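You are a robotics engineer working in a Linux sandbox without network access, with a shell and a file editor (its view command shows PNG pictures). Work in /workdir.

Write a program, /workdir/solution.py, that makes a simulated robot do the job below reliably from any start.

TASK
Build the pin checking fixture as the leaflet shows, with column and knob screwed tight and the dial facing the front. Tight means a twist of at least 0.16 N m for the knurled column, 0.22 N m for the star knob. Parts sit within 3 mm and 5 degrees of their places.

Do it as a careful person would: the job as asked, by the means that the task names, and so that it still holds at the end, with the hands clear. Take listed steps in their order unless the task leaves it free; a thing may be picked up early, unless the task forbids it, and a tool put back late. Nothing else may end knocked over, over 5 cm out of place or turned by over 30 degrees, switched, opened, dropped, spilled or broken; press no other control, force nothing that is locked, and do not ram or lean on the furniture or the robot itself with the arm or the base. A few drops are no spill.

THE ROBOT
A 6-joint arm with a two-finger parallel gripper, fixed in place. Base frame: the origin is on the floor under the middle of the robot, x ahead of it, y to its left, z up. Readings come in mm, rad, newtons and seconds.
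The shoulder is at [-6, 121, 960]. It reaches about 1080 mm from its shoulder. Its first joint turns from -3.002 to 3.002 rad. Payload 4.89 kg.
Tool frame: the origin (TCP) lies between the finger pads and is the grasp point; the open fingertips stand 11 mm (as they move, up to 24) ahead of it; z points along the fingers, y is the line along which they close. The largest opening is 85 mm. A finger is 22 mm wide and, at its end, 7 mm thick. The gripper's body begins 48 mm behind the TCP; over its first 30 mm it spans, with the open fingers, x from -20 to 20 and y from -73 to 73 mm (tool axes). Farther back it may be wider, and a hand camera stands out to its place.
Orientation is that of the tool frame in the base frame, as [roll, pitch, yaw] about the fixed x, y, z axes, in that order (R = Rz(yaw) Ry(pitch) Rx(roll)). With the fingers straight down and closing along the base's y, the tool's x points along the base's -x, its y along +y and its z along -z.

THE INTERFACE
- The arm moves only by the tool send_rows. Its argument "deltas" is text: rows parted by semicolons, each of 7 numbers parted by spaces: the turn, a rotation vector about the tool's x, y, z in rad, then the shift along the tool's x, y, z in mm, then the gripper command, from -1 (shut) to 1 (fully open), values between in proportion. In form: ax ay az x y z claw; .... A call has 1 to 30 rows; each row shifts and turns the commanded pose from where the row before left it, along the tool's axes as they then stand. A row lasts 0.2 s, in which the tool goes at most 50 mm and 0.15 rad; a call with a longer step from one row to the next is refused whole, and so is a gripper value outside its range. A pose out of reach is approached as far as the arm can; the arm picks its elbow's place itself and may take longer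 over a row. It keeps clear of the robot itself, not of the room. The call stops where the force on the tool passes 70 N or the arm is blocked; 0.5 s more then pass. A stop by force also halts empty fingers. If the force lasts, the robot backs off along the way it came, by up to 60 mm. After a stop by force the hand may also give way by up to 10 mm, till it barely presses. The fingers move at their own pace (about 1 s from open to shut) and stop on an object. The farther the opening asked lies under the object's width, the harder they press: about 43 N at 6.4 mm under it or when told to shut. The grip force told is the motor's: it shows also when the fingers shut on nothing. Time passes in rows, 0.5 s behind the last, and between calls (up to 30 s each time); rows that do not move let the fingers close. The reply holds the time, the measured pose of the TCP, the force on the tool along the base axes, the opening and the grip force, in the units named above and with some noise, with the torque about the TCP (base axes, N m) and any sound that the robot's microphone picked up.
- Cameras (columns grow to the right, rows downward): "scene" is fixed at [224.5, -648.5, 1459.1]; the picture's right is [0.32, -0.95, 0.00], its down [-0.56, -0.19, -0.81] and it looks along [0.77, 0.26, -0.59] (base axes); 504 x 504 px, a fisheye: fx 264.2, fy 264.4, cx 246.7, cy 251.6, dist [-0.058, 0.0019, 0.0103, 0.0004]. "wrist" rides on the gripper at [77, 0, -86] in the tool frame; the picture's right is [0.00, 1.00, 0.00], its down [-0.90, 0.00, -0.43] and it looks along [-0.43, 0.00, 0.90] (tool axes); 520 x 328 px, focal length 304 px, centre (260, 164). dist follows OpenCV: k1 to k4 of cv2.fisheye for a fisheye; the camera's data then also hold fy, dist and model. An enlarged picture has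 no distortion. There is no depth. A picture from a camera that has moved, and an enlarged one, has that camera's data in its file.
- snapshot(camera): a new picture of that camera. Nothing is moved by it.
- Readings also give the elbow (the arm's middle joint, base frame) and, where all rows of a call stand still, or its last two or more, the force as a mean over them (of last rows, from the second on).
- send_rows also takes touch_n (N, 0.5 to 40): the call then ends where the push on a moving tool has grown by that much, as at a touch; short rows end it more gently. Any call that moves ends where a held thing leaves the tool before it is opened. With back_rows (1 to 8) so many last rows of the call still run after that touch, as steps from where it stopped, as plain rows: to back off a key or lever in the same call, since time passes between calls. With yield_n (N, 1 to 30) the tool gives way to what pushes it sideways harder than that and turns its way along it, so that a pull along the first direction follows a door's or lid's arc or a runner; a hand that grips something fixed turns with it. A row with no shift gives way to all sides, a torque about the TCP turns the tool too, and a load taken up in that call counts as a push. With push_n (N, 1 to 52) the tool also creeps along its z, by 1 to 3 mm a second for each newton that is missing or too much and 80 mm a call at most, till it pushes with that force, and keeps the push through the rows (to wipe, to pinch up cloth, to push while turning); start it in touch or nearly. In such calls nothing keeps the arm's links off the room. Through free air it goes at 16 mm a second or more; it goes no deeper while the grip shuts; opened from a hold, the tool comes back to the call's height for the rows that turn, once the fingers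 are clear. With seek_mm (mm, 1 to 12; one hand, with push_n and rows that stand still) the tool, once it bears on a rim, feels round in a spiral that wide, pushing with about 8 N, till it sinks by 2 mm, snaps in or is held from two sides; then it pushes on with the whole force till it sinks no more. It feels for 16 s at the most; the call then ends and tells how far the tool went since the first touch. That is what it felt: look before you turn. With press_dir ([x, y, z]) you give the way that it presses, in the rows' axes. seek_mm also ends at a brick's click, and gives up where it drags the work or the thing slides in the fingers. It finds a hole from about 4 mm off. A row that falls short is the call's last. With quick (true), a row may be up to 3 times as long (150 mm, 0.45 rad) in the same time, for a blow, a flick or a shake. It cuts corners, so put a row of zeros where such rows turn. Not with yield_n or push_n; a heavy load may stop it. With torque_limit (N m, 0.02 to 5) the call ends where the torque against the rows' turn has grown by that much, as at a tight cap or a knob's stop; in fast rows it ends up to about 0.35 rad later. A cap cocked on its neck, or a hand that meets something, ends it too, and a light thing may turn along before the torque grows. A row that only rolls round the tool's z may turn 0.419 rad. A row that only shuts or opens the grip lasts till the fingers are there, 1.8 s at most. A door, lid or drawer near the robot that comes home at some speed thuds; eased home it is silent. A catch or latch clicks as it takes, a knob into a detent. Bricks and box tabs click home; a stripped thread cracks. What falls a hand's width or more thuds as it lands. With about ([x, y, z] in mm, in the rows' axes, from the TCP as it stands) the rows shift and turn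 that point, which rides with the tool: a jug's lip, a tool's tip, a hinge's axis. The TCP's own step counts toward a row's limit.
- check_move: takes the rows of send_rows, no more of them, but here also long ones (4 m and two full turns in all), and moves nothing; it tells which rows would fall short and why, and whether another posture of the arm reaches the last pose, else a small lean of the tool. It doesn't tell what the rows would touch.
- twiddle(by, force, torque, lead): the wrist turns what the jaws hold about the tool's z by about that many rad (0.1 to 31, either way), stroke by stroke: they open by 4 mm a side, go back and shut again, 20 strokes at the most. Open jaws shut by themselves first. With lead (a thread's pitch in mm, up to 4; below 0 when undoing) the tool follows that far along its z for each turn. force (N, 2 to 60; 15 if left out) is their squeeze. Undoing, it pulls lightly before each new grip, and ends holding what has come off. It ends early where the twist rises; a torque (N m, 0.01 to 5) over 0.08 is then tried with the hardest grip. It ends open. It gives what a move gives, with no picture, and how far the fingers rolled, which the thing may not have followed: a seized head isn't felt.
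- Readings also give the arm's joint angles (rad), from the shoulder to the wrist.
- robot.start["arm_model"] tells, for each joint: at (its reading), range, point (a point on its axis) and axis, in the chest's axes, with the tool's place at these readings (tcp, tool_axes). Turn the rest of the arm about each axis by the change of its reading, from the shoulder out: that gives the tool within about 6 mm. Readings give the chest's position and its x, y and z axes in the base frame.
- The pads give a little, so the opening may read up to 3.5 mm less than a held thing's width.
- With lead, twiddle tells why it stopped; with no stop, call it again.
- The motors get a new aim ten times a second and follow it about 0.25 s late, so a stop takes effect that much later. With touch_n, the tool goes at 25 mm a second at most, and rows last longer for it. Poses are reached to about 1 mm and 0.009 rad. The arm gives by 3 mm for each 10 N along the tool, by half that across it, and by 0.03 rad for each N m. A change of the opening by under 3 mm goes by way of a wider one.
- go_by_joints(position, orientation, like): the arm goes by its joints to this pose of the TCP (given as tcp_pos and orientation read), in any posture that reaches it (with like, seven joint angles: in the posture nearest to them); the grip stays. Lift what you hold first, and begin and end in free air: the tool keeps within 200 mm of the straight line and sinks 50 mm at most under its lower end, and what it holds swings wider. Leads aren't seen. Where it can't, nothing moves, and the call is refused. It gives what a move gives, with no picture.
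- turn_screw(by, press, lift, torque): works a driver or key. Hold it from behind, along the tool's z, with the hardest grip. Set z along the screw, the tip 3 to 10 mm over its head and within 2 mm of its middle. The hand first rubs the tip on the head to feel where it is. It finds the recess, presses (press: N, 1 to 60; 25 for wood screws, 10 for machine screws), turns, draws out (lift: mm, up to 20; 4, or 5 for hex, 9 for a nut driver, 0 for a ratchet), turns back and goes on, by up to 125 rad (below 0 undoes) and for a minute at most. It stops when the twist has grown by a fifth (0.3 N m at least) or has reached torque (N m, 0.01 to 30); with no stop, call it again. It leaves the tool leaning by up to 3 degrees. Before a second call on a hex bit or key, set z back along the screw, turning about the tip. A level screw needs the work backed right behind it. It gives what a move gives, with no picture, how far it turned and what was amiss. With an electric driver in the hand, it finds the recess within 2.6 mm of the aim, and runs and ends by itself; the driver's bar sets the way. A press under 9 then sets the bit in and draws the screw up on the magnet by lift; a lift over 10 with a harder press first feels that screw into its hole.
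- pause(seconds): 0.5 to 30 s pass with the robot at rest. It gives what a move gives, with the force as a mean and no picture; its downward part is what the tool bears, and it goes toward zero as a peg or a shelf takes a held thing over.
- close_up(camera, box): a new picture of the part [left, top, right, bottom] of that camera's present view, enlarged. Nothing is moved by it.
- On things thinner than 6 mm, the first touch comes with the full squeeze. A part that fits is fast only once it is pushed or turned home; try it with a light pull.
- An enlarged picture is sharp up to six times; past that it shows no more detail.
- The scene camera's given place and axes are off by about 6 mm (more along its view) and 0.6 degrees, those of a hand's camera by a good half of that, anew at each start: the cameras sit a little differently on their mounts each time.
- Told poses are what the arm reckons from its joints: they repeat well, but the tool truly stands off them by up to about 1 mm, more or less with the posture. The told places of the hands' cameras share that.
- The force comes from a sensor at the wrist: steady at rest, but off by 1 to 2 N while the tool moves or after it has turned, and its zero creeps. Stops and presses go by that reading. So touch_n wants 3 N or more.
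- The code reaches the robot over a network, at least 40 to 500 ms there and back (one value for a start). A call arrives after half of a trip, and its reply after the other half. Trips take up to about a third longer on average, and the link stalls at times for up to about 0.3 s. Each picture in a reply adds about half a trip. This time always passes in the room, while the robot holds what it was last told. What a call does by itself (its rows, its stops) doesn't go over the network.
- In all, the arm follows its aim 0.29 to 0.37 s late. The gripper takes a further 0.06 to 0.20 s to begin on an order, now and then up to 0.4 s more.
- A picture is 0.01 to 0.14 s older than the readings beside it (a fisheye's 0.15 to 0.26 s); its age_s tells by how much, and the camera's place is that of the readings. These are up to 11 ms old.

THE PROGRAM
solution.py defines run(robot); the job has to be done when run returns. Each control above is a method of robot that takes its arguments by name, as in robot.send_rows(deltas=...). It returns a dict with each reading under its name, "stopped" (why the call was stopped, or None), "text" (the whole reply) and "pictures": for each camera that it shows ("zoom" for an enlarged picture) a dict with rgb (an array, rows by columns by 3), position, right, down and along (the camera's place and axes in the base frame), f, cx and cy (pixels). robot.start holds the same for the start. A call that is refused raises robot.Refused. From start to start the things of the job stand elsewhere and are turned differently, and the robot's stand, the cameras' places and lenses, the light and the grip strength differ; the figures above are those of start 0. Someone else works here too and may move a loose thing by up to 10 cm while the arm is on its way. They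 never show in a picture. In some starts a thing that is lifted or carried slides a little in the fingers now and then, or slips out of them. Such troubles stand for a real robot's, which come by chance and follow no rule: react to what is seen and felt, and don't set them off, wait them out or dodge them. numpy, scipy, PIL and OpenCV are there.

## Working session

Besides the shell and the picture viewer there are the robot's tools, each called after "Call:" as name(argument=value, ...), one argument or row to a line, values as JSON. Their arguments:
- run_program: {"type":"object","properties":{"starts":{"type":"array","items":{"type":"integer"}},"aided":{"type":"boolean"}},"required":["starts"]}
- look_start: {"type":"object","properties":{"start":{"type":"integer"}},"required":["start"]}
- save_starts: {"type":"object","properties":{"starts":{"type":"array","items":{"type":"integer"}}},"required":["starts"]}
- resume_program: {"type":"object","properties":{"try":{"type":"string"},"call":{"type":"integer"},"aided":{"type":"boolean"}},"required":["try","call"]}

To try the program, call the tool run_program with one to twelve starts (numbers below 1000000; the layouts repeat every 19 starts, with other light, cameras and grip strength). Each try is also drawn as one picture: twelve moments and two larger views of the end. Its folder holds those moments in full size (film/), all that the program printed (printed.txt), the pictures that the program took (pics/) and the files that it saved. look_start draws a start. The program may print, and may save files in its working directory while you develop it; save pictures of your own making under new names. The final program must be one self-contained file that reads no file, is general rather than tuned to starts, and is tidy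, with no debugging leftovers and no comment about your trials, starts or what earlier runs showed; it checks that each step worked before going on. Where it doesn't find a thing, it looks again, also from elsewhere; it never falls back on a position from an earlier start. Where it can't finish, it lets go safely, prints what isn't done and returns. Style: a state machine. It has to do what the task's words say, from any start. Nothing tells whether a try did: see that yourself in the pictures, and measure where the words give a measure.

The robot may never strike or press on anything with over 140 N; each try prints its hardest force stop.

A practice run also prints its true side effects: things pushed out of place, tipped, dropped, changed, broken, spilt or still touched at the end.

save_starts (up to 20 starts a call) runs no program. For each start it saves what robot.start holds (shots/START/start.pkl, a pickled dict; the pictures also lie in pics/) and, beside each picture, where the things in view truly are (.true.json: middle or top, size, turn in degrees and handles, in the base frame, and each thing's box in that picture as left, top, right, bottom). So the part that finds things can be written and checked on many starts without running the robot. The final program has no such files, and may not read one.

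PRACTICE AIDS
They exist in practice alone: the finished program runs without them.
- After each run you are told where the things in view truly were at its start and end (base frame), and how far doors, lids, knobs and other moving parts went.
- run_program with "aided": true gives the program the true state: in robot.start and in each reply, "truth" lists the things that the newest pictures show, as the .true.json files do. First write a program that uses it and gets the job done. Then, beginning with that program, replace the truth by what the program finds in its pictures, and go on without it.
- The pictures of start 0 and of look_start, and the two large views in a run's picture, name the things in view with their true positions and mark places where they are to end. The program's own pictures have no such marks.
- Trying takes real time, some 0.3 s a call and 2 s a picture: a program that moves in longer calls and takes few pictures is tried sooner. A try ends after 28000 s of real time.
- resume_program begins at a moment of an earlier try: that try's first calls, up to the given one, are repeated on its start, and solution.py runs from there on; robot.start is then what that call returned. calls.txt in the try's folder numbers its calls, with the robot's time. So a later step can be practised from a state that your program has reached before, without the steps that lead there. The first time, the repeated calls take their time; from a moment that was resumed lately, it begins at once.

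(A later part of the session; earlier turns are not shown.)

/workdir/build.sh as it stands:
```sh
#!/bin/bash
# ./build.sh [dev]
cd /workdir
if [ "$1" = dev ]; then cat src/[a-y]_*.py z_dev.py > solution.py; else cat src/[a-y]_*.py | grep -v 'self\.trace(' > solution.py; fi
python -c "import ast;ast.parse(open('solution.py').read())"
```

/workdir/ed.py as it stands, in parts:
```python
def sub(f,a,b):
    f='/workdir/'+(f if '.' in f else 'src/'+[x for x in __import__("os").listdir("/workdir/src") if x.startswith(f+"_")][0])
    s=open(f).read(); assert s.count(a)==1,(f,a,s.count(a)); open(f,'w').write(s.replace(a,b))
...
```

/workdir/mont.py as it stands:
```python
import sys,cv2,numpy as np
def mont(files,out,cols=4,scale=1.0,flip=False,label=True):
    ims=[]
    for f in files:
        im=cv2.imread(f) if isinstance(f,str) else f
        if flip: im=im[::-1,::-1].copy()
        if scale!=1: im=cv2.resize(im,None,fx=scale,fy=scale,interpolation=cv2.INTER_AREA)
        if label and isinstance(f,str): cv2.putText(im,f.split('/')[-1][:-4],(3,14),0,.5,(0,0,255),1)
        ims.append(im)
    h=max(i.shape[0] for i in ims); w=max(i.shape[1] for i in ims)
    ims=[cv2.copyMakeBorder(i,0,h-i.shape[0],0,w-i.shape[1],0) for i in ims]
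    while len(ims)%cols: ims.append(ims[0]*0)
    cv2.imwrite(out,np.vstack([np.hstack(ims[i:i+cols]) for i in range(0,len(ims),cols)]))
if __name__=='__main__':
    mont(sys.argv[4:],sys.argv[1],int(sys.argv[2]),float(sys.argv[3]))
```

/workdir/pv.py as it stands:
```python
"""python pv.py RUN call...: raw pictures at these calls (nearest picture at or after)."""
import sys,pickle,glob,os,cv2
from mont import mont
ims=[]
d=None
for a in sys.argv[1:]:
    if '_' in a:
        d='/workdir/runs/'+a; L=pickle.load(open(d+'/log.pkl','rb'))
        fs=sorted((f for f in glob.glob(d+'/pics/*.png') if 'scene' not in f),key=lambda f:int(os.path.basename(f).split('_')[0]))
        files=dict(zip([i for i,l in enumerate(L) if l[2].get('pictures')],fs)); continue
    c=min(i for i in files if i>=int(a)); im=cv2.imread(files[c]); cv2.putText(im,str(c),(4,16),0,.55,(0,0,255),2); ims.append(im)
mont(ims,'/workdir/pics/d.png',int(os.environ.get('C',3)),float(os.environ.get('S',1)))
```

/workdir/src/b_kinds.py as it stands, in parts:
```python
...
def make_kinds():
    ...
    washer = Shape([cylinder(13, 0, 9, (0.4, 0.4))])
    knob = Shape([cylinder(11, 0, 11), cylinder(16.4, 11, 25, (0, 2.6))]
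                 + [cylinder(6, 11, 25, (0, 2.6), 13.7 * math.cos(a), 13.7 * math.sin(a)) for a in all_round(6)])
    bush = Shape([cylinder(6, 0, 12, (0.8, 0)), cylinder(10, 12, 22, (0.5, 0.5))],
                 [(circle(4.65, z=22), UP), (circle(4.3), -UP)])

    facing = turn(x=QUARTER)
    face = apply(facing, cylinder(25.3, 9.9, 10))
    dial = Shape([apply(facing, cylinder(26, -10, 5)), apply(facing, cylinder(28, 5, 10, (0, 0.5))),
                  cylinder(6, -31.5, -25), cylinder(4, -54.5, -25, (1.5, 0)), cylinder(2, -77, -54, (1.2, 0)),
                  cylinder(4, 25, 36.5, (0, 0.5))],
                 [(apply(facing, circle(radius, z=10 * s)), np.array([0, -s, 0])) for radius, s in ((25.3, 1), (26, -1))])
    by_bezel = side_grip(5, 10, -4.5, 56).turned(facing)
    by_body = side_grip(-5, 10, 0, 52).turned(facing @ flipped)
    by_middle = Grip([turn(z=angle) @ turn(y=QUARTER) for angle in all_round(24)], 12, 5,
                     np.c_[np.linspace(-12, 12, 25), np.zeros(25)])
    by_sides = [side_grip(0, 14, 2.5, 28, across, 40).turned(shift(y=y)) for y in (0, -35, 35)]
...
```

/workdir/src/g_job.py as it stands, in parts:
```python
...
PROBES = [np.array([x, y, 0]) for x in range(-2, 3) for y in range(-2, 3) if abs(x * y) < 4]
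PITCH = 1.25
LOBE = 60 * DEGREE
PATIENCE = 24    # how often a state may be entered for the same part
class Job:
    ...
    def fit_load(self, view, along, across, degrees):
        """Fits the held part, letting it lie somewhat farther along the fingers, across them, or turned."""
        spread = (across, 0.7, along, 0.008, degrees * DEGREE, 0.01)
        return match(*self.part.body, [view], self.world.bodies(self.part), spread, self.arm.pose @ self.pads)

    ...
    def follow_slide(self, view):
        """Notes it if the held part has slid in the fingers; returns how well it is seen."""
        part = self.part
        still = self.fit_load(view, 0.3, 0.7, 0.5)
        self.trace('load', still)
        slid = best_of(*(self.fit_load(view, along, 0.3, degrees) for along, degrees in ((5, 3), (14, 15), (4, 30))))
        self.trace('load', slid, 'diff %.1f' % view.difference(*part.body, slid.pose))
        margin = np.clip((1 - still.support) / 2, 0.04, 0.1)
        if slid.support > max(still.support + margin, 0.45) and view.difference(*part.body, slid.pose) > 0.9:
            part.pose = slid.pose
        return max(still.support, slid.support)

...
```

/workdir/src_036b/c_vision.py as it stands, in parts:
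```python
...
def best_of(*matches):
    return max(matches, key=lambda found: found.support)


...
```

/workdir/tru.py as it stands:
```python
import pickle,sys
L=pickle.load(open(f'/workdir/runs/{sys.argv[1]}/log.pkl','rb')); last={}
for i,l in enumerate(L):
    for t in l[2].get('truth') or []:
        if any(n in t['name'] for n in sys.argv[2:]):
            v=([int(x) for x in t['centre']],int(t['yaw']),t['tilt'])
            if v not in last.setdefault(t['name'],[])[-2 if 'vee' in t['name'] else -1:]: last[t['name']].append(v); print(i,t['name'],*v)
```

```bash
cd /workdir && python - <<'E'
from ed import sub, between
sub('src/g_job.py',"""        margin = np.clip((1 - still.support) / 2, 0.04, 0.1)
""","""        margin = 0.04 if part.kind.stem else 0.1
""")
sub('src/g_job.py',"""        slid = best_of(*(self.fit_load(view, along, 0.3, degrees) for along, degrees in ((5, 3), (14, 15), (4, 30))))
""","""        slid = best_of(*(self.fit_load(view, along, 0.3, degrees) for along, degrees in SLIDES))
""")
sub('src/g_job.py',"""PITCH = 1.25
""","""SLIDES = [(5, 3), (2, 10), (14, 15), (4, 30)]     # mm along the fingers and degrees within which a held part is sought
PITCH = 1.25
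""")
E
for c in 0 1 2 3; do rm -rf src_t; cp -r src src_t; sed -i "s/cylinder(26, -10, 5))/cylinder(26, -10, 5, ($c, 0)))/" src_t/b_kinds.py; echo chamfer $c; SRC=src_t OMP_NUM_THREADS=1 python t_roll.py 036_start110 036_start111 036_start128 036_start147; done;  OMP_NUM_THREADS=1 python t_roll.py 036_start113 039_start1152 039_start1266 033_start91
```

```text
chamfer 0
start110 s=0.62/0.70 mv 0.0 |  1.1(0.84)  1.0(0.84)  1.0(0.84)  1.2(0.84)  0.8(0.86)  0.9(0.84)  1.1(0.79)  0.0(0.80)  0.0(0.80)
start111 s=0.72/0.67 mv 0.0 |  1.4(0.78)  1.2(0.78)  1.2(0.78)  1.1(0.78) 11.1(0.81)  0.8(0.79)  0.8(0.79)  0.3(0.80)  0.8(0.81)
start128 s=0.88/0.92 mv 0.0 |  0.3(0.81)  0.5(0.82)  0.4(0.81)  0.5(0.82)  0.4(0.82)  0.4(0.81)  0.6(0.81)  1.2(0.76)  1.3(0.79)
start147 s=0.35/0.54 mv 0.0 |  4.0(0.84)  6.7(0.88)  2.2(0.86) 23.8(0.85)  0.8(0.83)  5.0(0.81)  1.3(0.82)  4.1(0.73)  1.2(0.81)
chamfer 1
start110 s=0.62/0.70 mv 0.0 |  1.1(0.78)  1.0(0.77)  1.0(0.77)  1.2(0.78)  1.2(0.78)  1.8(0.79)  0.7(0.73)  0.4(0.77)  2.2(0.74)
start111 s=0.72/0.67 mv 0.0 |  1.4(0.78)  1.2(0.78)  1.2(0.78)  1.1(0.79)  0.6(0.84)  0.5(0.85)  1.0(0.77)  0.6(0.84)  0.6(0.84)
start128 s=0.88/0.92 mv 0.0 |  0.3(0.78)  0.5(0.76)  0.4(0.81)  0.5(0.76)  1.3(0.78)  1.1(0.80)  0.7(0.75)  0.9(0.78)  0.8(0.76)
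start147 s=0.35/0.54 mv 0.0 |  4.0(0.84)  6.7(0.87)  2.2(0.84) 23.8(0.84)  0.7(0.89)  1.0(0.84)  2.4(0.88)  1.0(0.84)  0.9(0.82)
chamfer 2
start110 s=0.62/0.70 mv 0.0 |  1.1(0.77)  1.0(0.77)  1.0(0.77)  1.2(0.77)  1.0(0.78)  1.0(0.76)  1.1(0.71)  0.8(0.78)  0.9(0.76)
start111 s=0.72/0.67 mv 0.0 |  1.4(0.74)  1.2(0.73)  1.2(0.73)  1.1(0.74)  3.0(0.78)  3.4(0.78) 15.5(0.61)  3.1(0.79)  3.2(0.79)
start128 s=0.88/0.92 mv 0.0 |  0.3(0.76)  0.5(0.76)  0.4(0.76)  0.5(0.76)  0.6(0.77)  0.5(0.77)  0.5(0.73)  0.7(0.77)  9.9(0.76)
start147 s=0.35/0.54 mv 0.0 |  4.0(0.80)  6.7(0.82)  2.2(0.80) 23.8(0.81)  1.4(0.79)  5.9(0.79)  3.8(0.83)  3.0(0.81)  3.5(0.81)
chamfer 3
start110 s=0.62/0.70 mv 0.0 |  1.1(0.65)  1.0(0.67)  1.0(0.67)  1.2(0.66)  1.7(0.72)  9.0(0.67)  2.7(0.66)  1.3(0.71)  9.0(0.69)
start111 s=0.72/0.67 mv 0.0 |  1.4(0.71)  1.2(0.71)  1.2(0.72)  1.1(0.72) 10.8(0.71)  1.8(0.70)  2.1(0.71)  1.6(0.71) 10.0(0.67)
start128 s=0.88/0.92 mv 0.0 |  0.3(0.73)  0.5(0.73)  0.4(0.73)  0.5(0.73)  0.9(0.74)  0.8(0.74)  0.7(0.69)  2.0(0.75)  0.3(0.74)
start147 s=0.35/0.54 mv 5.0 |  1.0(0.81)  1.3(0.81)  1.1(0.81)  1.2(0.81)  3.3(0.75)  0.3(0.83)  5.3(0.78)  0.1(0.83)  0.3(0.77)
start113 s=0.93/0.93 mv 0.0 |  0.1(0.99)  0.0(0.99)  0.0(0.99)  0.1(0.99)  1.5(0.98)  1.2(0.99)  0.9(0.99) 10.4(0.90)  1.4(0.99)
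start1152 s=0.84/0.84 mv 0.0 |  0.5(0.98)  0.5(0.98)  0.5(0.98)  0.5(0.98)  3.5(0.94)  0.9(0.94)  2.2(0.76)  3.6(0.93)  1.0(0.95)
start1266 s=0.09/0.98 mv 11.6 |  0.0(0.98)  0.0(0.97)  0.0(0.97)  0.1(0.98)  1.2(0.97)  0.7(0.97)  1.5(0.95)  1.1(0.97)  0.9(0.97)
start91 s=0.26/0.61 mv 4.6 |  0.1(0.94)  0.2(0.94)  0.2(0.94)  0.1(0.94)  0.8(0.96)  0.8(0.95)  2.7(0.87)  0.9(0.95)  0.7(0.96)
```

```bash
cd /workdir && rm -rf src_t && ./build.sh dev
```

```text
(no output)
```

Call:
run_program(
  starts=[120,121,122,123,124,125,127,129,130,131,132,133],
  aided=true,
)

```text
start 120: the program ran to its end; ended at 1240 s after 466 calls; force stops 0; side effects: none; picture: runs/040_start120/film.png
truly, at the start (base frame, mm): fixture base middle [594.0, 110.0, 759.0], turned -90.0 degrees; vee block middle [485.0, 22.0, 753.0], turned -86.0 degrees; vee block middle [468.0, 77.0, 753.0], turned 19.0 degrees; reference pin middle [524.0, 377.0, 763.0], turned -18.0 degrees; end stop middle [561.0, 209.0, 764.0], turned -26.0 degrees; guide rod middle [641.0, -58.0, 788.0], turned -93.0 degrees; height sleeve middle [755.0, 117.0, 750.0], turned -156.0 degrees; gauge arm middle [434.0, -77.0, 747.0], turned -157.0 degrees; thick washer middle [721.0, 39.0, 744.0], turned -54.0 degrees; brass bush middle [633.0, -292.0, 751.0], turned 110.0 degrees; dial gauge middle [723.0, -84.0, 750.0], turned 1.0 degrees; knurled column middle [739.0, 191.0, 783.0], turned 142.0 degrees; star knob middle [724.0, 279.0, 752.0], turned 87.0 degrees; parts block middle [636.0, -138.0, 767.0], turned -93.0 degrees; leaflet middle [892.0, 15.0, 873.0], turned -91.0 degrees; blue plug middle [625.0, -377.0, 747.0], turned -90.0 degrees
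truly, at the end (base frame, mm): fixture base middle [594.0, 110.0, 759.0], turned -90.0 degrees; vee block middle [556.0, 93.0, 771.0], turned -90.0 degrees; vee block middle [556.0, 128.0, 771.0], turned 90.0 degrees; reference pin middle [556.0, 110.0, 785.0], turned 0.0 degrees; end stop middle [556.0, 143.0, 776.0], turned 5.0 degrees; guide rod middle [646.0, 110.0, 790.0], turned -179.0 degrees; height sleeve middle [614.0, 110.0, 804.0], turned 99.0 degrees; gauge arm middle [601.0, 110.0, 821.0], turned -90.0 degrees; thick washer middle [614.0, 110.0, 833.0], turned -69.0 degrees; brass bush middle [556.0, 110.0, 826.0], turned -128.0 degrees; dial gauge middle [556.0, 110.0, 848.0], turned -90.0 degrees; knurled column middle [614.0, 110.0, 808.0], turned 51.0 degrees; star knob middle [614.0, 110.0, 850.0], turned -54.0 degrees; leaflet middle [892.0, 15.0, 873.0], turned -91.0 degrees; parts block middle [636.0, -138.0, 767.0], turned -93.0 degrees; pin cradle middle [524.0, 377.0, 750.0], turned -108.0 degrees

start 121: the program ran to its end; ended at 1251 s after 499 calls; force stops 0; side effects: none; picture: runs/040_start121/film.png
truly, at the start (base frame, mm): fixture base middle [765.0, 202.0, 759.0], turned 110.0 degrees; vee block middle [654.0, 434.0, 753.0], turned 41.0 degrees; reference pin middle [572.0, 449.0, 763.0], turned 28.0 degrees; guide rod middle [791.0, 7.0, 788.0], turned -102.0 degrees; height sleeve middle [685.0, 518.0, 750.0], turned 75.0 degrees; gauge arm middle [632.0, -82.0, 747.0], turned -81.0 degrees; thick washer middle [509.0, 550.0, 744.0], turned 180.0 degrees; dial gauge middle [831.0, -97.0, 750.0], turned 165.0 degrees; knurled column middle [624.0, 275.0, 783.0], turned 71.0 degrees; star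 knob middle [689.0, 340.0, 752.0], turned 102.0 degrees; pin cradle middle [573.0, 449.0, 750.0], turned -62.0 degrees
truly, at the end (base frame, mm): fixture base middle [765.0, 202.0, 759.0], turned 110.0 degrees; vee block middle [806.0, 198.0, 771.0], turned 109.0 degrees; reference pin middle [801.0, 215.0, 785.0], turned -161.0 degrees; end stop middle [812.0, 184.0, 776.0], turned -73.0 degrees; guide rod middle [716.0, 184.0, 790.0], turned 19.0 degrees; height sleeve middle [747.0, 195.0, 804.0], turned -176.0 degrees; gauge arm middle [759.0, 199.0, 821.0], turned 109.0 degrees; thick washer middle [746.0, 195.0, 833.0], turned -162.0 degrees; dial gauge middle [801.0, 214.0, 848.0], turned 109.0 degrees; knurled column middle [746.0, 195.0, 808.0], turned 167.0 degrees; star knob middle [746.0, 195.0, 850.0], turned -155.0 degrees; leaflet middle [1032.0, 127.0, 873.0], turned -97.0 degrees; parts block middle [774.0, -72.0, 767.0], turned -102.0 degrees

start 122: the program ran to its end; ended at 1438 s after 526 calls; force stops 0; side effects: none; picture: runs/040_start122/film.png
truly, at the start (base frame, mm): fixture base middle [454.0, 459.0, 759.0], turned 24.0 degrees; vee block middle [423.0, 280.0, 753.0], turned -111.0 degrees; vee block middle [604.0, 496.0, 753.0], turned -17.0 degrees; reference pin middle [402.0, 611.0, 763.0], turned 11.0 degrees; end stop middle [338.0, 124.0, 764.0], turned 119.0 degrees; guide rod middle [464.0, 75.0, 788.0], turned -72.0 degrees; height sleeve middle [394.0, 695.0, 750.0], turned -95.0 degrees; gauge arm middle [638.0, 111.0, 747.0], turned 7.0 degrees; thick washer middle [704.0, 523.0, 744.0], turned -43.0 degrees; dial gauge middle [523.0, 252.0, 750.0], turned 134.0 degrees; knurled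 column middle [587.0, 396.0, 783.0], turned 115.0 degrees; star knob middle [692.0, 588.0, 752.0], turned 144.0 degrees; pin cradle middle [402.0, 611.0, 750.0], turned -79.0 degrees
truly, at the end (base frame, mm): fixture base middle [454.0, 459.0, 759.0], turned 24.0 degrees; vee block middle [485.0, 431.0, 771.0], turned 24.0 degrees; vee block middle [454.0, 417.0, 771.0], turned -156.0 degrees; reference pin middle [470.0, 425.0, 785.0], turned -66.0 degrees; end stop middle [440.0, 411.0, 776.0], turned 92.0 degrees; guide rod middle [433.0, 506.0, 790.0], turned -50.0 degrees; height sleeve middle [446.0, 477.0, 804.0], turned -72.0 degrees; gauge arm middle [451.0, 465.0, 821.0], turned 24.0 degrees; thick washer middle [446.0, 477.0, 833.0], turned 70.0 degrees; brass bush middle [469.0, 424.0, 826.0], turned -96.0 degrees; dial gauge middle [469.0, 424.0, 848.0], turned 24.0 degrees; knurled column middle [446.0, 477.0, 808.0], turned 139.0 degrees; star knob middle [446.0, 477.0, 850.0], turned 116.0 degrees; pin cradle middle [402.0, 611.0, 750.0], turned -79.0 degrees; leaflet middle [871.0, 372.0, 873.0], turned -98.0 degrees

start 123: the program ran to its end; ended at 1178 s after 452 calls; force stops 0; side effects: none; picture: runs/040_start123/film.png
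truly, at the start (base frame, mm): fixture base middle [544.0, 210.0, 759.0], turned -90.0 degrees; vee block middle [556.0, 566.0, 753.0], turned -5.0 degrees; vee block middle [586.0, 368.0, 753.0], turned -143.0 degrees; reference pin middle [426.0, 495.0, 763.0], turned -21.0 degrees; end stop middle [323.0, 72.0, 764.0], turned 158.0 degrees; guide rod middle [625.0, 12.0, 788.0], turned -92.0 degrees; height sleeve middle [665.0, 321.0, 750.0], turned 24.0 degrees; gauge arm middle [375.0, 150.0, 747.0], turned 111.0 degrees; thick washer middle [631.0, 90.0, 744.0], turned -61.0 degrees; brass bush middle [690.0, -4.0, 751.0], turned -164.0 degrees; dial gauge middle [477.0, 19.0, 750.0], turned -155.0 degrees; knurled column middle [701.0, 373.0, 783.0], turned 116.0 degrees; star knob middle [681.0, 506.0, 752.0], turned -46.0 degrees; parts block middle [622.0, -68.0, 767.0], turned -92.0 degrees; blue plug middle [575.0, -277.0, 747.0], turned -90.0 degrees
truly, at the end (base frame, mm): fixture base middle [544.0, 210.0, 759.0], turned -90.0 degrees; vee block middle [506.0, 227.0, 771.0], turned -90.0 degrees; vee block middle [506.0, 193.0, 771.0], turned 90.0 degrees; reference pin middle [506.0, 210.0, 785.0], turned 0.0 degrees; end stop middle [506.0, 243.0, 776.0], turned -47.0 degrees; guide rod middle [596.0, 210.0, 790.0], turned -31.0 degrees; height sleeve middle [564.0, 210.0, 804.0], turned 24.0 degrees; gauge arm middle [550.0, 211.0, 821.0], turned -90.0 degrees; thick washer middle [564.0, 210.0, 833.0], turned -78.0 degrees; brass bush middle [506.0, 211.0, 826.0], turned -75.0 degrees; dial gauge middle [506.0, 211.0, 848.0], turned -90.0 degrees; knurled column middle [564.0, 210.0, 808.0], turned 26.0 degrees; star knob middle [564.0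, 210.0, 850.0], turned -178.0 degrees; leaflet middle [879.0, 190.0, 873.0], turned -83.0 degrees; parts block middle [622.0, -68.0, 767.0], turned -92.0 degrees

start 124: the program ran to its end; ended at 1141 s after 476 calls; force stops 0; side effects: none; picture: runs/040_start124/film.png
truly, at the start (base frame, mm): fixture base middle [674.0, 279.0, 759.0], turned 160.0 degrees; vee block middle [714.0, 434.0, 753.0], turned -78.0 degrees; vee block middle [914.0, 541.0, 753.0], turned 66.0 degrees; reference pin middle [627.0, 518.0, 763.0], turned -3.0 degrees; end stop middle [765.0, -80.0, 764.0], turned 25.0 degrees; guide rod middle [834.0, -29.0, 788.0], turned -81.0 degrees; height sleeve middle [643.0, 155.0, 750.0], turned 9.0 degrees; gauge arm middle [626.0, -34.0, 747.0], turned -125.0 degrees; thick washer middle [757.0, 478.0, 744.0], turned -26.0 degrees; brass bush middle [825.0, 44.0, 751.0], turned 7.0 degrees; dial gauge middle [706.0, 80.0, 750.0], turned -91.0 degrees; knurled column middle [883.0, 337.0, 783.0], turned 123.0 degrees; star knob middle [846.0, 431.0, 752.0], turned 51.0 degrees; parts block middle [847.0, -108.0, 767.0], turned -81.0 degrees
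truly, at the end (base frame, mm): fixture base middle [673.0, 278.0, 759.0], turned 160.0 degrees; vee block middle [702.0, 308.0, 771.0], turned -20.0 degrees; vee block middle [671.0, 320.0, 771.0], turned 160.0 degrees; reference pin middle [686.0, 314.0, 785.0], turned 70.0 degrees; end stop middle [717.0, 303.0, 776.0], turned 51.0 degrees; guide rod middle [655.0, 230.0, 790.0], turned 160.0 degrees; height sleeve middle [666.0, 259.0, 804.0], turned 110.0 degrees; gauge arm middle [671.0, 272.0, 821.0], turned 159.0 degrees; thick washer middle [667.0, 260.0, 833.0], turned 105.0 degrees; brass bush middle [687.0, 314.0, 826.0], turned 38.0 degrees; dial gauge middle [687.0, 314.0, 848.0], turned 160.0 degrees; knurled column middle [667.0, 260.0, 808.0], turned -92.0 degrees; star knob middle [667.0, 260.0, 850.0], turned -40.0 degrees; pin cradle middle [627.0, 518.0, 750.0], turned -92.0 degrees

start 125: the program ran to its end; ended at 1228 s after 526 calls; force stops 0; side effects: none; picture: runs/040_start125/film.png
truly, at the start (base frame, mm): fixture base middle [641.0, 129.0, 759.0], turned -87.0 degrees; vee block middle [811.0, 270.0, 753.0], turned -147.0 degrees; reference pin middle [576.0, 503.0, 763.0], turned -7.0 degrees; end stop middle [839.0, 158.0, 764.0], turned 93.0 degrees; guide rod middle [874.0, 50.0, 788.0], turned -95.0 degrees; height sleeve middle [739.0, 444.0, 750.0], turned 71.0 degrees; gauge arm middle [736.0, -130.0, 747.0], turned -168.0 degrees; thick washer middle [576.0, 241.0, 744.0], turned 79.0 degrees; dial gauge middle [836.0, -221.0, 750.0], turned -137.0 degrees; knurled column middle [808.0, 324.0, 783.0], turned -134.0 degrees; star knob middle [678.0, 409.0, 752.0], turned -93.0 degrees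; pin cradle middle [576.0, 503.0, 750.0], turned -97.0 degrees
truly, at the end (base frame, mm): fixture base middle [641.0, 129.0, 759.0], turned -87.0 degrees; vee block middle [604.0, 110.0, 771.0], turned 93.0 degrees; vee block middle [602.0, 144.0, 771.0], turned -87.0 degrees; reference pin middle [603.0, 126.0, 785.0], turned 3.0 degrees; end stop middle [602.0, 160.0, 776.0], turned 22.0 degrees; guide rod middle [693.0, 132.0, 790.0], turned -44.0 degrees; height sleeve middle [661.0, 131.0, 804.0], turned 42.0 degrees; gauge arm middle [648.0, 130.0, 821.0], turned -88.0 degrees; thick washer middle [661.0, 130.0, 833.0], turned 7.0 degrees; brass bush middle [603.0, 128.0, 826.0], turned 52.0 degrees; dial gauge middle [603.0, 128.0, 848.0], turned -88.0 degrees; knurled column middle [661.0, 130.0, 808.0], turned 138.0 degrees; star knob middle [661.0, 130.0, 850.0], turned 69.0 degrees; parts block middle [867.0, -30.0, 767.0], turned -95.0 degrees

start 127: the program ran to its end; ended at 1086 s after 449 calls; force stops 0; side effects: none; picture: runs/040_start127/film.png
truly, at the start (base frame, mm): fixture base middle [484.0, 356.0, 759.0], turned 88.0 degrees; vee block middle [395.0, 546.0, 753.0], turned 172.0 degrees; vee block middle [560.0, 170.0, 753.0], turned -22.0 degrees; reference pin middle [458.0, 540.0, 763.0], turned 21.0 degrees; end stop middle [618.0, -202.0, 764.0], turned -102.0 degrees; guide rod middle [679.0, 52.0, 788.0], turned -86.0 degrees; height sleeve middle [680.0, 490.0, 750.0], turned -34.0 degrees; gauge arm middle [513.0, 9.0, 747.0], turned 30.0 degrees; thick washer middle [666.0, 325.0, 744.0], turned -56.0 degrees; brass bush middle [752.0, -85.0, 751.0], turned 7.0 degrees; dial gauge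 middle [645.0, 224.0, 750.0], turned -155.0 degrees; knurled column middle [765.0, 305.0, 783.0], turned -96.0 degrees; star knob middle [608.0, 509.0, 752.0], turned 96.0 degrees; pin cradle middle [458.0, 540.0, 750.0], turned -69.0 degrees
truly, at the end (base frame, mm): fixture base middle [484.0, 356.0, 759.0], turned 88.0 degrees; vee block middle [522.0, 372.0, 771.0], turned 88.0 degrees; vee block middle [521.0, 338.0, 771.0], turned -92.0 degrees; reference pin middle [522.0, 356.0, 785.0], turned 178.0 degrees; end stop middle [520.0, 323.0, 776.0], turned -16.0 degrees; guide rod middle [432.0, 358.0, 790.0], turned 89.0 degrees; gauge arm middle [477.0, 356.0, 821.0], turned 88.0 degrees; thick washer middle [464.0, 357.0, 833.0], turned -87.0 degrees; brass bush middle [522.0, 355.0, 826.0], turned 95.0 degrees; dial gauge middle [522.0, 354.0, 848.0], turned 89.0 degrees; knurled column middle [464.0, 357.0, 808.0], turned -31.0 degrees; star knob middle [464.0, 357.0, 850.0], turned 122.0 degrees; pin cradle middle [458.0, 540.0, 750.0], turned -69.0 degrees

start 129: the program ran to its end; ended at 1343 s after 489 calls; force stops 0; side effects: none; picture: runs/040_start129/film.png
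truly, at the start (base frame, mm): fixture base middle [612.0, 266.0, 759.0], turned 82.0 degrees; vee block middle [611.0, 545.0, 753.0], turned 123.0 degrees; vee block middle [643.0, 399.0, 753.0], turned -28.0 degrees; reference pin middle [535.0, 582.0, 763.0], turned -8.0 degrees; end stop middle [554.0, 46.0, 764.0], turned 174.0 degrees; guide rod middle [660.0, 130.0, 788.0], turned -90.0 degrees; height sleeve middle [478.0, 414.0, 750.0], turned -120.0 degrees; gauge arm middle [463.0, 59.0, 747.0], turned -66.0 degrees; thick washer middle [449.0, 496.0, 744.0], turned -180.0 degrees; brass bush middle [615.0, 32.0, 751.0], turned -16.0 degrees; dial gauge middle [781.0, -72.0, 750.0], turned -84.0 degrees; knurled column middle [543.0, 511.0, 783.0], turned 96.0 degrees; star knob middle [613.0, 637.0, 752.0], turned 99.0 degrees; parts block middle [660.0, 50.0, 767.0], turned -90.0 degrees
truly, at the end (base frame, mm): fixture base middle [612.0, 266.0, 759.0], turned 82.0 degrees; vee block middle [652.0, 277.0, 771.0], turned 82.0 degrees; vee block middle [647.0, 243.0, 771.0], turned -98.0 degrees; reference pin middle [650.0, 261.0, 786.0], turned 172.0 degrees; end stop middle [645.0, 228.0, 776.0], turned -150.0 degrees; guide rod middle [560.0, 273.0, 790.0], turned 83.0 degrees; height sleeve middle [592.0, 268.0, 804.0], turned -37.0 degrees; gauge arm middle [605.0, 267.0, 821.0], turned 82.0 degrees; thick washer middle [592.0, 268.0, 833.0], turned 82.0 degrees; brass bush middle [649.0, 260.0, 826.0], turned 95.0 degrees; dial gauge middle [649.0, 260.0, 848.0], turned 82.0 degrees; knurled column middle [592.0, 268.0, 808.0], turned 164.0 degrees; star knob middle [592.0, 268.0, 850.0], turned 117.0 degrees; parts block middle [660.0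, 50.0, 767.0], turned -90.0 degrees; leaflet middle [910.0, 349.0, 873.0], turned -100.0 degrees

start 130: the program ran to its end; ended at 1216 s after 541 calls; force stops 0; side effects: none; picture: runs/040_start130/film.png
truly, at the start (base frame, mm): fixture base middle [638.0, 240.0, 759.0], turned -1.0 degrees; vee block middle [884.0, 189.0, 753.0], turned 177.0 degrees; vee block middle [625.0, 548.0, 753.0], turned -93.0 degrees; reference pin middle [710.0, 495.0, 763.0], turned 25.0 degrees; end stop middle [794.0, 302.0, 764.0], turned -75.0 degrees; guide rod middle [792.0, 76.0, 788.0], turned -95.0 degrees; height sleeve middle [605.0, 441.0, 750.0], turned -12.0 degrees; gauge arm middle [668.0, -105.0, 747.0], turned 108.0 degrees; dial gauge middle [775.0, 214.0, 750.0], turned 123.0 degrees; knurled column middle [791.0, 401.0, 783.0], turned 70.0 degrees; star knob middle [848.0, 495.0, 752.0], turned 81.0 degrees
truly, at the end (base frame, mm): fixture base middle [638.0, 240.0, 759.0], turned -1.0 degrees; vee block middle [654.0, 202.0, 771.0], turned 179.0 degrees; vee block middle [621.0, 202.0, 771.0], turned 179.0 degrees; reference pin middle [638.0, 202.0, 785.0], turned -91.0 degrees; end stop middle [605.0, 203.0, 776.0], turned -81.0 degrees; guide rod middle [638.0, 292.0, 790.0], turned -1.0 degrees; height sleeve middle [638.0, 260.0, 804.0], turned -13.0 degrees; gauge arm middle [638.0, 247.0, 821.0], turned -1.0 degrees; thick washer middle [638.0, 260.0, 833.0], turned -124.0 degrees; brass bush middle [638.0, 202.0, 826.0], turned 64.0 degrees; dial gauge middle [637.0, 202.0, 848.0], turned -1.0 degrees; knurled column middle [638.0, 260.0, 808.0], turned 69.0 degrees; star knob middle [638.0, 260.0, 850.0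], turned 31.0 degrees; parts block middle [785.0, -4.0, 767.0], turned -95.0 degrees; pin cradle middle [711.0, 495.0, 750.0], turned -65.0 degrees

start 131: the program ran to its end; ended at 1146 s after 505 calls; force stops 0; side effects: none; picture: runs/040_start131/film.png
truly, at the start (base frame, mm): fixture base middle [570.0, 344.0, 759.0], turned -101.0 degrees; vee block middle [644.0, 498.0, 753.0], turned -107.0 degrees; vee block middle [406.0, 492.0, 753.0], turned 97.0 degrees; reference pin middle [452.0, 580.0, 763.0], turned -15.0 degrees; end stop middle [683.0, 405.0, 764.0], turned 0.0 degrees; guide rod middle [619.0, 155.0, 788.0], turned -78.0 degrees; height sleeve middle [347.0, 473.0, 750.0], turned -139.0 degrees; gauge arm middle [412.0, -27.0, 747.0], turned 38.0 degrees; thick washer middle [353.0, 628.0, 744.0], turned -107.0 degrees; brass bush middle [351.0, 210.0, 751.0], turned -74.0 degrees; dial gauge middle [467.0, 101.0, 750.0], turned 46.0 degrees; knurled column middle [544.0, 487.0, 783.0], turned 59.0 degrees; star knob middle [550.0, 554.0, 752.0], turned -51.0 degrees; leaflet middle [862.0, 268.0, 873.0], turned -103.0 degrees; parts block middle [636.0, 77.0, 767.0], turned -78.0 degrees; pin cradle middle [452.0, 580.0, 750.0], turned -105.0 degrees
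truly, at the end (base frame, mm): fixture base middle [570.0, 344.0, 759.0], turned -101.0 degrees; vee block middle [529.0, 335.0, 771.0], turned -101.0 degrees; vee block middle [536.0, 368.0, 771.0], turned 79.0 degrees; reference pin middle [532.0, 351.0, 785.0], turned -11.0 degrees; end stop middle [539.0, 383.0, 776.0], turned -71.0 degrees; guide rod middle [621.0, 335.0, 790.0], turned -14.0 degrees; gauge arm middle [576.0, 343.0, 821.0], turned -101.0 degrees; thick washer middle [590.0, 340.0, 833.0], turned 152.0 degrees; brass bush middle [532.0, 352.0, 826.0], turned -41.0 degrees; dial gauge middle [532.0, 352.0, 848.0], turned -101.0 degrees; knurled column middle [590.0, 341.0, 808.0], turned -41.0 degrees; star knob middle [590.0, 341.0, 850.0], turned 173.0 degrees; leaflet middle [862.0, 268.0, 873.0], turned -103.0 degrees; parts block middle [636.0, 77.0, 767.0], turned -78.0 degrees; pin cradle middle [453.0, 580.0, 750.0], turned -105.0 degrees

start 132: the program ran to its end; ended at 1238 s after 487 calls; force stops 0; side effects: none; picture: runs/040_start132/film.png
truly, at the start (base frame, mm): fixture base middle [464.0, 191.0, 759.0], turned -106.0 degrees; vee block middle [616.0, 240.0, 753.0], turned -96.0 degrees; vee block middle [641.0, 550.0, 753.0], turned 16.0 degrees; reference pin middle [372.0, 575.0, 763.0], turned -13.0 degrees; end stop middle [677.0, 304.0, 764.0], turned -50.0 degrees; guide rod middle [642.0, 78.0, 788.0], turned -91.0 degrees; height sleeve middle [435.0, 655.0, 750.0], turned -58.0 degrees; gauge arm middle [467.0, 2.0, 747.0], turned 69.0 degrees; thick washer middle [686.0, 419.0, 744.0], turned 48.0 degrees; brass bush middle [453.0, 72.0, 751.0], turned -70.0 degrees; dial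 gauge middle [647.0, 158.0, 750.0], turned 75.0 degrees; knurled column middle [601.0, 420.0, 783.0], turned -21.0 degrees; star knob middle [479.0, 440.0, 752.0], turned -87.0 degrees; pin cradle middle [372.0, 575.0, 750.0], turned -103.0 degrees
truly, at the end (base frame, mm): fixture base middle [464.0, 191.0, 759.0], turned -106.0 degrees; vee block middle [432.0, 218.0, 771.0], turned -107.0 degrees; vee block middle [423.0, 185.0, 771.0], turned -107.0 degrees; reference pin middle [427.0, 202.0, 785.0], turned 163.0 degrees; end stop middle [436.0, 233.0, 776.0], turned -80.0 degrees; guide rod middle [514.0, 176.0, 790.0], turned -104.0 degrees; height sleeve middle [483.0, 185.0, 804.0], turned -143.0 degrees; gauge arm middle [470.0, 189.0, 821.0], turned -107.0 degrees; thick washer middle [483.0, 185.0, 833.0], turned 3.0 degrees; brass bush middle [427.0, 201.0, 826.0], turned 4.0 degrees; dial gauge middle [427.0, 201.0, 848.0], turned -106.0 degrees; knurled column middle [483.0, 185.0, 808.0], turned -126.0 degrees; star knob middle [483.0, 185.0, 850.0], turned 110.0 degrees; parts block middle [640.0, -2.0, 767.0], turned -91.0 degrees

start 133: the program ran to its end; ended at 1109 s after 444 calls; force stops 0; side effects: none; picture: runs/040_start133/film.png
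truly, at the start (base frame, mm): fixture base middle [707.0, 178.0, 759.0], turned -88.0 degrees; vee block middle [586.0, 514.0, 753.0], turned 164.0 degrees; vee block middle [643.0, 294.0, 753.0], turned -108.0 degrees; reference pin middle [522.0, 421.0, 763.0], turned 13.0 degrees; end stop middle [673.0, 61.0, 764.0], turned -103.0 degrees; guide rod middle [716.0, 40.0, 788.0], turned -81.0 degrees; height sleeve middle [612.0, 345.0, 750.0], turned -26.0 degrees; gauge arm middle [506.0, -152.0, 747.0], turned 65.0 degrees; thick washer middle [725.0, 544.0, 744.0], turned 150.0 degrees; dial gauge middle [626.0, -115.0, 750.0], turned 160.0 degrees; knurled column middle [765.0, 332.0, 783.0], turned 46.0 degrees; star knob middle [661.0, 556.0, 752.0], turned 60.0 degrees; pin cradle middle [522.0, 421.0, 750.0], turned -77.0 degrees
truly, at the end (base frame, mm): fixture base middle [707.0, 178.0, 759.0], turned -88.0 degrees; vee block middle [668.0, 194.0, 771.0], turned 92.0 degrees; vee block middle [669.0, 160.0, 771.0], turned -88.0 degrees; reference pin middle [669.0, 175.0, 785.0], turned -178.0 degrees; end stop middle [668.0, 209.0, 776.0], turned 167.0 degrees; guide rod middle [759.0, 180.0, 790.0], turned -86.0 degrees; height sleeve middle [727.0, 179.0, 804.0], turned -144.0 degrees; gauge arm middle [714.0, 179.0, 821.0], turned -88.0 degrees; thick washer middle [727.0, 179.0, 833.0], turned 108.0 degrees; brass bush middle [669.0, 177.0, 826.0], turned -5.0 degrees; dial gauge middle [669.0, 177.0, 848.0], turned -87.0 degrees; knurled column middle [727.0, 179.0, 808.0], turned -42.0 degrees; star knob middle [727.0, 179.0, 850.0], turned -116.0 degrees; parts block middle [728.0, -39.0, 767.0], turned -81.0 degrees; leaflet middle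 [965.0, 315.0, 873.0], turned -100.0 degrees
```

```bash
cd /workdir; OMP_NUM_THREADS=1 python ev.py $(cd runs; ls -d 040_start*) 2>&1 | cut -c1-220; for r in runs/040_start*; do echo "== $r"; grep -v '^>>\|^  \|^The fixture' $r/trace.txt | cut -c1-150 | sed 's/; the commanded.*//' ; done
```

```text
040_start120 ok    | The fixture is built.
040_start121 ok    | The fixture is built.
040_start122 ok    | The fixture is built.
040_start123 ok    | The fixture is built.
040_start124 ok    | The fixture is built.
040_start125 ok    | The fixture is built.
040_start127 ok    | The fixture is built.
040_start129 ok    | The fixture is built.
040_start130 ok    | The fixture is built.
040_start131 ok    | The fixture is built.
040_start132 ok    | The fixture is built.
040_start133 ok    | The fixture is built.
== runs/040_start120
knurled column: twisted with 0.35 N m
star knob: twisted with 0.31 N m
== runs/040_start121
knurled column: twisted with 0.34 N m
star knob: twisted with 0.30 N m
dial gauge: it sits 1.1 mm and 75.3 degrees off its place
== runs/040_start122
right vee block, carry: the arm did not get there (stopped in row 9: the held thing left the tool
knurled column: twisted with 0.35 N m
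star knob, carry: the arm did not get there (stopped in row 8: the held thing left the tool
star knob: twisted with 0.31 N m
== runs/040_start123
knurled column: twisted with 0.35 N m
star knob: twisted with 0.31 N m
== runs/040_start124
knurled column: twisted with 0.38 N m
star knob: twisted with 0.28 N m
== runs/040_start125
knurled column: twisted with 0.35 N m
thick washer, examine: it is not where it was seen
star knob: twisted with 0.28 N m
== runs/040_start127
knurled column: twisted with 0.38 N m
star knob: twisted with 0.32 N m
== runs/040_start129
knurled column: twisted with 0.29 N m
star knob: twisted with 0.28 N m
== runs/040_start130
end stop, examine: it is not where it was seen
knurled column: twisted with 0.39 N m
gauge arm, grip: the hand met something on the way in (stopped in row 15: the force on the tool changed by as much as was asked
star knob: twisted with 0.30 N m
== runs/040_start131
knurled column: twisted with 0.34 N m
gauge arm, grip: the fingers shut to 0 mm, not to 28 mm
star knob: twisted with 0.29 N m
dial gauge: it sits 2.9 mm and 5.0 degrees off its place
== runs/040_start132
knurled column: twisted with 0.38 N m
gauge arm, grip: the fingers shut to 0 mm, not to 28 mm
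star knob: twisted with 0.31 N m
== runs/040_start133
knurled column: twisted with 0.42 N m
star knob: twisted with 0.33 N m
```

```bash
cd /workdir && for r in 130 131 132; do echo == $r; grep -n '>> grip gauge arm\|>> aim gauge arm' runs/040_start$r/trace.txt | head -4; python tru.py 040_start$r 'gauge arm' | head -6; done; echo; awk '/>> carry dial/{f=1} f' runs/040_start131/trace.txt | cut -c1-150 | head -42
```

```text
== 130
214:>> aim gauge arm call 304 t=616
216:>> grip gauge arm call 308 t=623
223:>> aim gauge arm call 316 t=639
225:>> grip gauge arm call 320 t=645
0 gauge arm [668, -105, 747] 108 0
310 gauge arm [646, -144, 747] 109 0
311 gauge arm [638, -158, 747] 108 0
324 gauge arm [638, -157, 747] 108 0
326 gauge arm [639, -157, 772] 108 0
327 gauge arm [638, 247, 962] 0 0
== 131
215:>> aim gauge arm call 285 t=580
217:>> grip gauge arm call 289 t=587
225:>> aim gauge arm call 298 t=607
227:>> grip gauge arm call 302 t=614
0 gauge arm [412, -27, 747] 38 0
291 gauge arm [388, -63, 747] 33 0
292 gauge arm [367, -95, 747] 28 0
308 gauge arm [367, -95, 773] 28 0
309 gauge arm [574, 220, 961] -147 0
310 gauge arm [577, 344, 886] -100 0
== 132
195:>> aim gauge arm call 271 t=623
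197:>> grip gauge arm call 275 t=632
205:>> aim gauge arm call 284 t=652
207:>> grip gauge arm call 288 t=660
0 gauge arm [467, 2, 747] 69 0
277 gauge arm [404, 54, 747] 69 0
278 gauge arm [395, 61, 747] 69 0
292 gauge arm [395, 62, 747] 69 0
294 gauge arm [396, 62, 773] 69 0
295 gauge arm [470, 189, 923] -106 0

>> carry dial gauge call 453 t=1047
   base s=0.95 seen=0.88 [ 569.74  344.48  739.86 -100.54]
   load s=0.98 seen=0.61 [ 0.    0.04  0.   -0.04 -0.    0.04]
   load s=0.98 seen=0.61 [ 0.    0.03  0.   -0.08 -0.    0.08]
   load s=0.99 seen=0.93 [-0.02  0.06  0.15 -0.05 -0.03  0.05]
   load s=0.99 seen=0.93 [-0.07  0.06  0.22 -0.05 -0.22  0.05] diff 0.2
   load s=0.98 seen=0.61 [ 0.    0.04  0.   -0.04 -0.    0.04]
   load s=0.98 seen=0.61 [ 0.    0.03  0.   -0.08 -0.    0.08]
   load s=0.99 seen=0.93 [-0.02  0.06  0.15 -0.05 -0.03  0.05]
   load s=0.99 seen=0.93 [-0.07  0.06  0.22 -0.05 -0.22  0.05] diff 0.2
   base s=0.95 seen=0.83 [ 569.95  344.35  739.83 -100.53]
>> seat dial gauge call 459 t=1057
   hover off [-0.18  0.46 47.71 -0.17 -0.03  0.11] F [-0.8  0.6  1.8] w 55.5  
   touch off [-0.58  0.46 -0.89 -0.19 -0.15  0.11] F [0.2 0.2 0.8] w 55.5 stopped in row 6: touch 
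   load s=0.78 seen=0.23 [ 0.01  0.02  0.   -0.01  0.    0.01]
   load s=0.79 seen=0.23 [ 0.01  0.01  0.   -0.05  0.    0.05]
   load s=0.93 seen=0.80 [ 0.01  0.07  0.14 -0.02 -0.01  0.02]
   load s=0.92 seen=0.80 [-0.05  0.06  0.25 -0.02  0.01  0.02] diff 0.2
   load s=0.78 seen=0.23 [ 0.01  0.02  0.   -0.01  0.    0.01]
   load s=0.79 seen=0.23 [ 0.01  0.01  0.   -0.05  0.    0.05]
   load s=0.93 seen=0.80 [ 0.01  0.07  0.14 -0.02 -0.01  0.02]
   load s=0.92 seen=0.80 [-0.05  0.06  0.25 -0.02  0.01  0.02] diff 0.2
>> release dial gauge call 465 t=1076
>> verify dial gauge call 469 t=1084
   base s=0.87 seen=1.00 [ 570.19  344.79  739.47 -100.53]
   verify s=0.79 seen=0.93 [-0.28  0.17 -1.23  0.29 -5.03  0.19] dial gauge misfit 2.7 mm 1.1 up 5.0 deg
dial gauge: it sits 2.9 mm and 5.0 degrees off its place
   IN-HAND error (tool frame) [-0.1   0.29  1.2 ] tilt 4.9
>> choose dial gauge call 475 t=1090
>> prepare dial gauge call 475 t=1090
   plan dial gauge FIT w 56 open 72 lean pick 5 tips [ -0.   -7.5 -12. ] goal [  0. -38. 129.   0.   0.   0.]
>> aim dial gauge call 475 t=1090
   aim s=0.79 seen=0.94 [-0.23 -0.41 -0.21  0.    0.    0.11]
>> grip dial gauge call 479 t=1098
   grip off [-0.08  0.54  1.13 -0.01  0.   -0.07] F [-0.39 -0.68  1.15] w 55.5  
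   load s=0.67 seen=0.82 [-0.42  0.09 -0.19  0.    0.4   0.05]
>> lift dial gauge call 484 t=1108
>> seat dial gauge call 484 t=1108
   hover off [-0.44 -1.95 -0.55 -0.48  0.2   0.12] F [ -2.5 -13.2   1.9] w 55.5  
   touch off [-0.54 -2.05 -0.65 -0.48  0.2   0.12] F [1.2 0.  0.7] w 55.5 stopped in row 5: touch 
   load s=0.03 seen=0.18 [-0. -0.  0. -0.  0. -0.]
   load s=0.88 seen=0.19 [ 0.   -0.03  0.   -3.53 -0.   -0.  ]
```

```bash
cd /workdir && python tru.py 040_start131 'dial gauge' | tail -9; awk '/>> seat dial gauge call 484/{f=1} f' runs/040_start131/trace.txt | cut -c1-130 | tail -24 | head -16; C=2 S=1.2 python pv.py 040_start131 471 472 474 475; grep -h 'verify.*dial gauge misfit' runs/03[2-9]*/trace.txt runs/04*/trace.txt | sed 's/.*s=\(\S*\) seen.*misfit/\1/' | awk '{print $1, $2, $6}' | sort -k3 -n | tail -12
```

```text
460 dial gauge [534, 352, 897] -100 0
461 dial gauge [533, 352, 897] -100 0
462 dial gauge [532, 352, 874] -100 0
463 dial gauge [532, 352, 850] -100 0
464 dial gauge [532, 352, 848] -100 0
483 dial gauge [532, 352, 848] -101 0
485 dial gauge [532, 350, 849] -101 4
486 dial gauge [532, 351, 849] -101 3
489 dial gauge [532, 352, 848] -101 0
   load s=0.80 seen=0.83 [-0.   -0.01  0.    0.   -0.01  0.1 ]
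   load s=0.80 seen=0.83 [-0.   -0.01 -0.    0.   -0.02  0.1 ] diff 0.0
>> release dial gauge call 488 t=1113
>> verify dial gauge call 492 t=1120
   base s=0.85 seen=1.00 [ 569.82  344.67  739.77 -100.52]
   verify s=0.76 seen=0.97 [-0.33  0.11 -1.34  0.07 -0.41 -0.17] dial gauge misfit 0.5 mm 1.3 up 0.4 deg
   IN-HAND error (tool frame) [-0.09  2.21  1.55] tilt 4.2
>> choose dial gauge call 498 t=1125
>> inspect dial gauge call 498 t=1125
   base s=0.90 seen=1.00 [ 569.87  344.47  740.55 -100.58]
   inspect s=1.00 seen=0.54 [ 0.03 -0.12 -0.02  0.    0.01  0.02] left vee block
   inspect s=0.97 seen=0.46 [ 0.01  0.1   0.01 -0.02  0.01 -0.01] right vee block
   inspect s=1.00 seen=1.00 [ 0.06  0.   -0.01  0.07 -0.05  0.  ] end stop
   inspect s=0.75 seen=0.45 [ 0.09  0.05  0.07  0.    0.   -0.05] reference pin
   inspect s=0.83 seen=0.32 [-0.08 -0.06  0.03  0.   -0.01  0.  ] knurled column
   inspect s=0.78 seen=0.34 [ 0.03  0.01 -0.07 -0.06 -0.02  0.  ] guide rod
0.87 0.9 0.9
0.77 0.7 1.0
0.79 0.8 1.0
0.67 3.0 1.2
0.77 0.8 1.2
0.75 0.6 1.4
0.77 1.2 1.4
0.79 2.5 5.0
0.79 2.7 5.0
0.79 0.7 59.5
0.82 0.7 75.3
0.74 46.2 238.4
```

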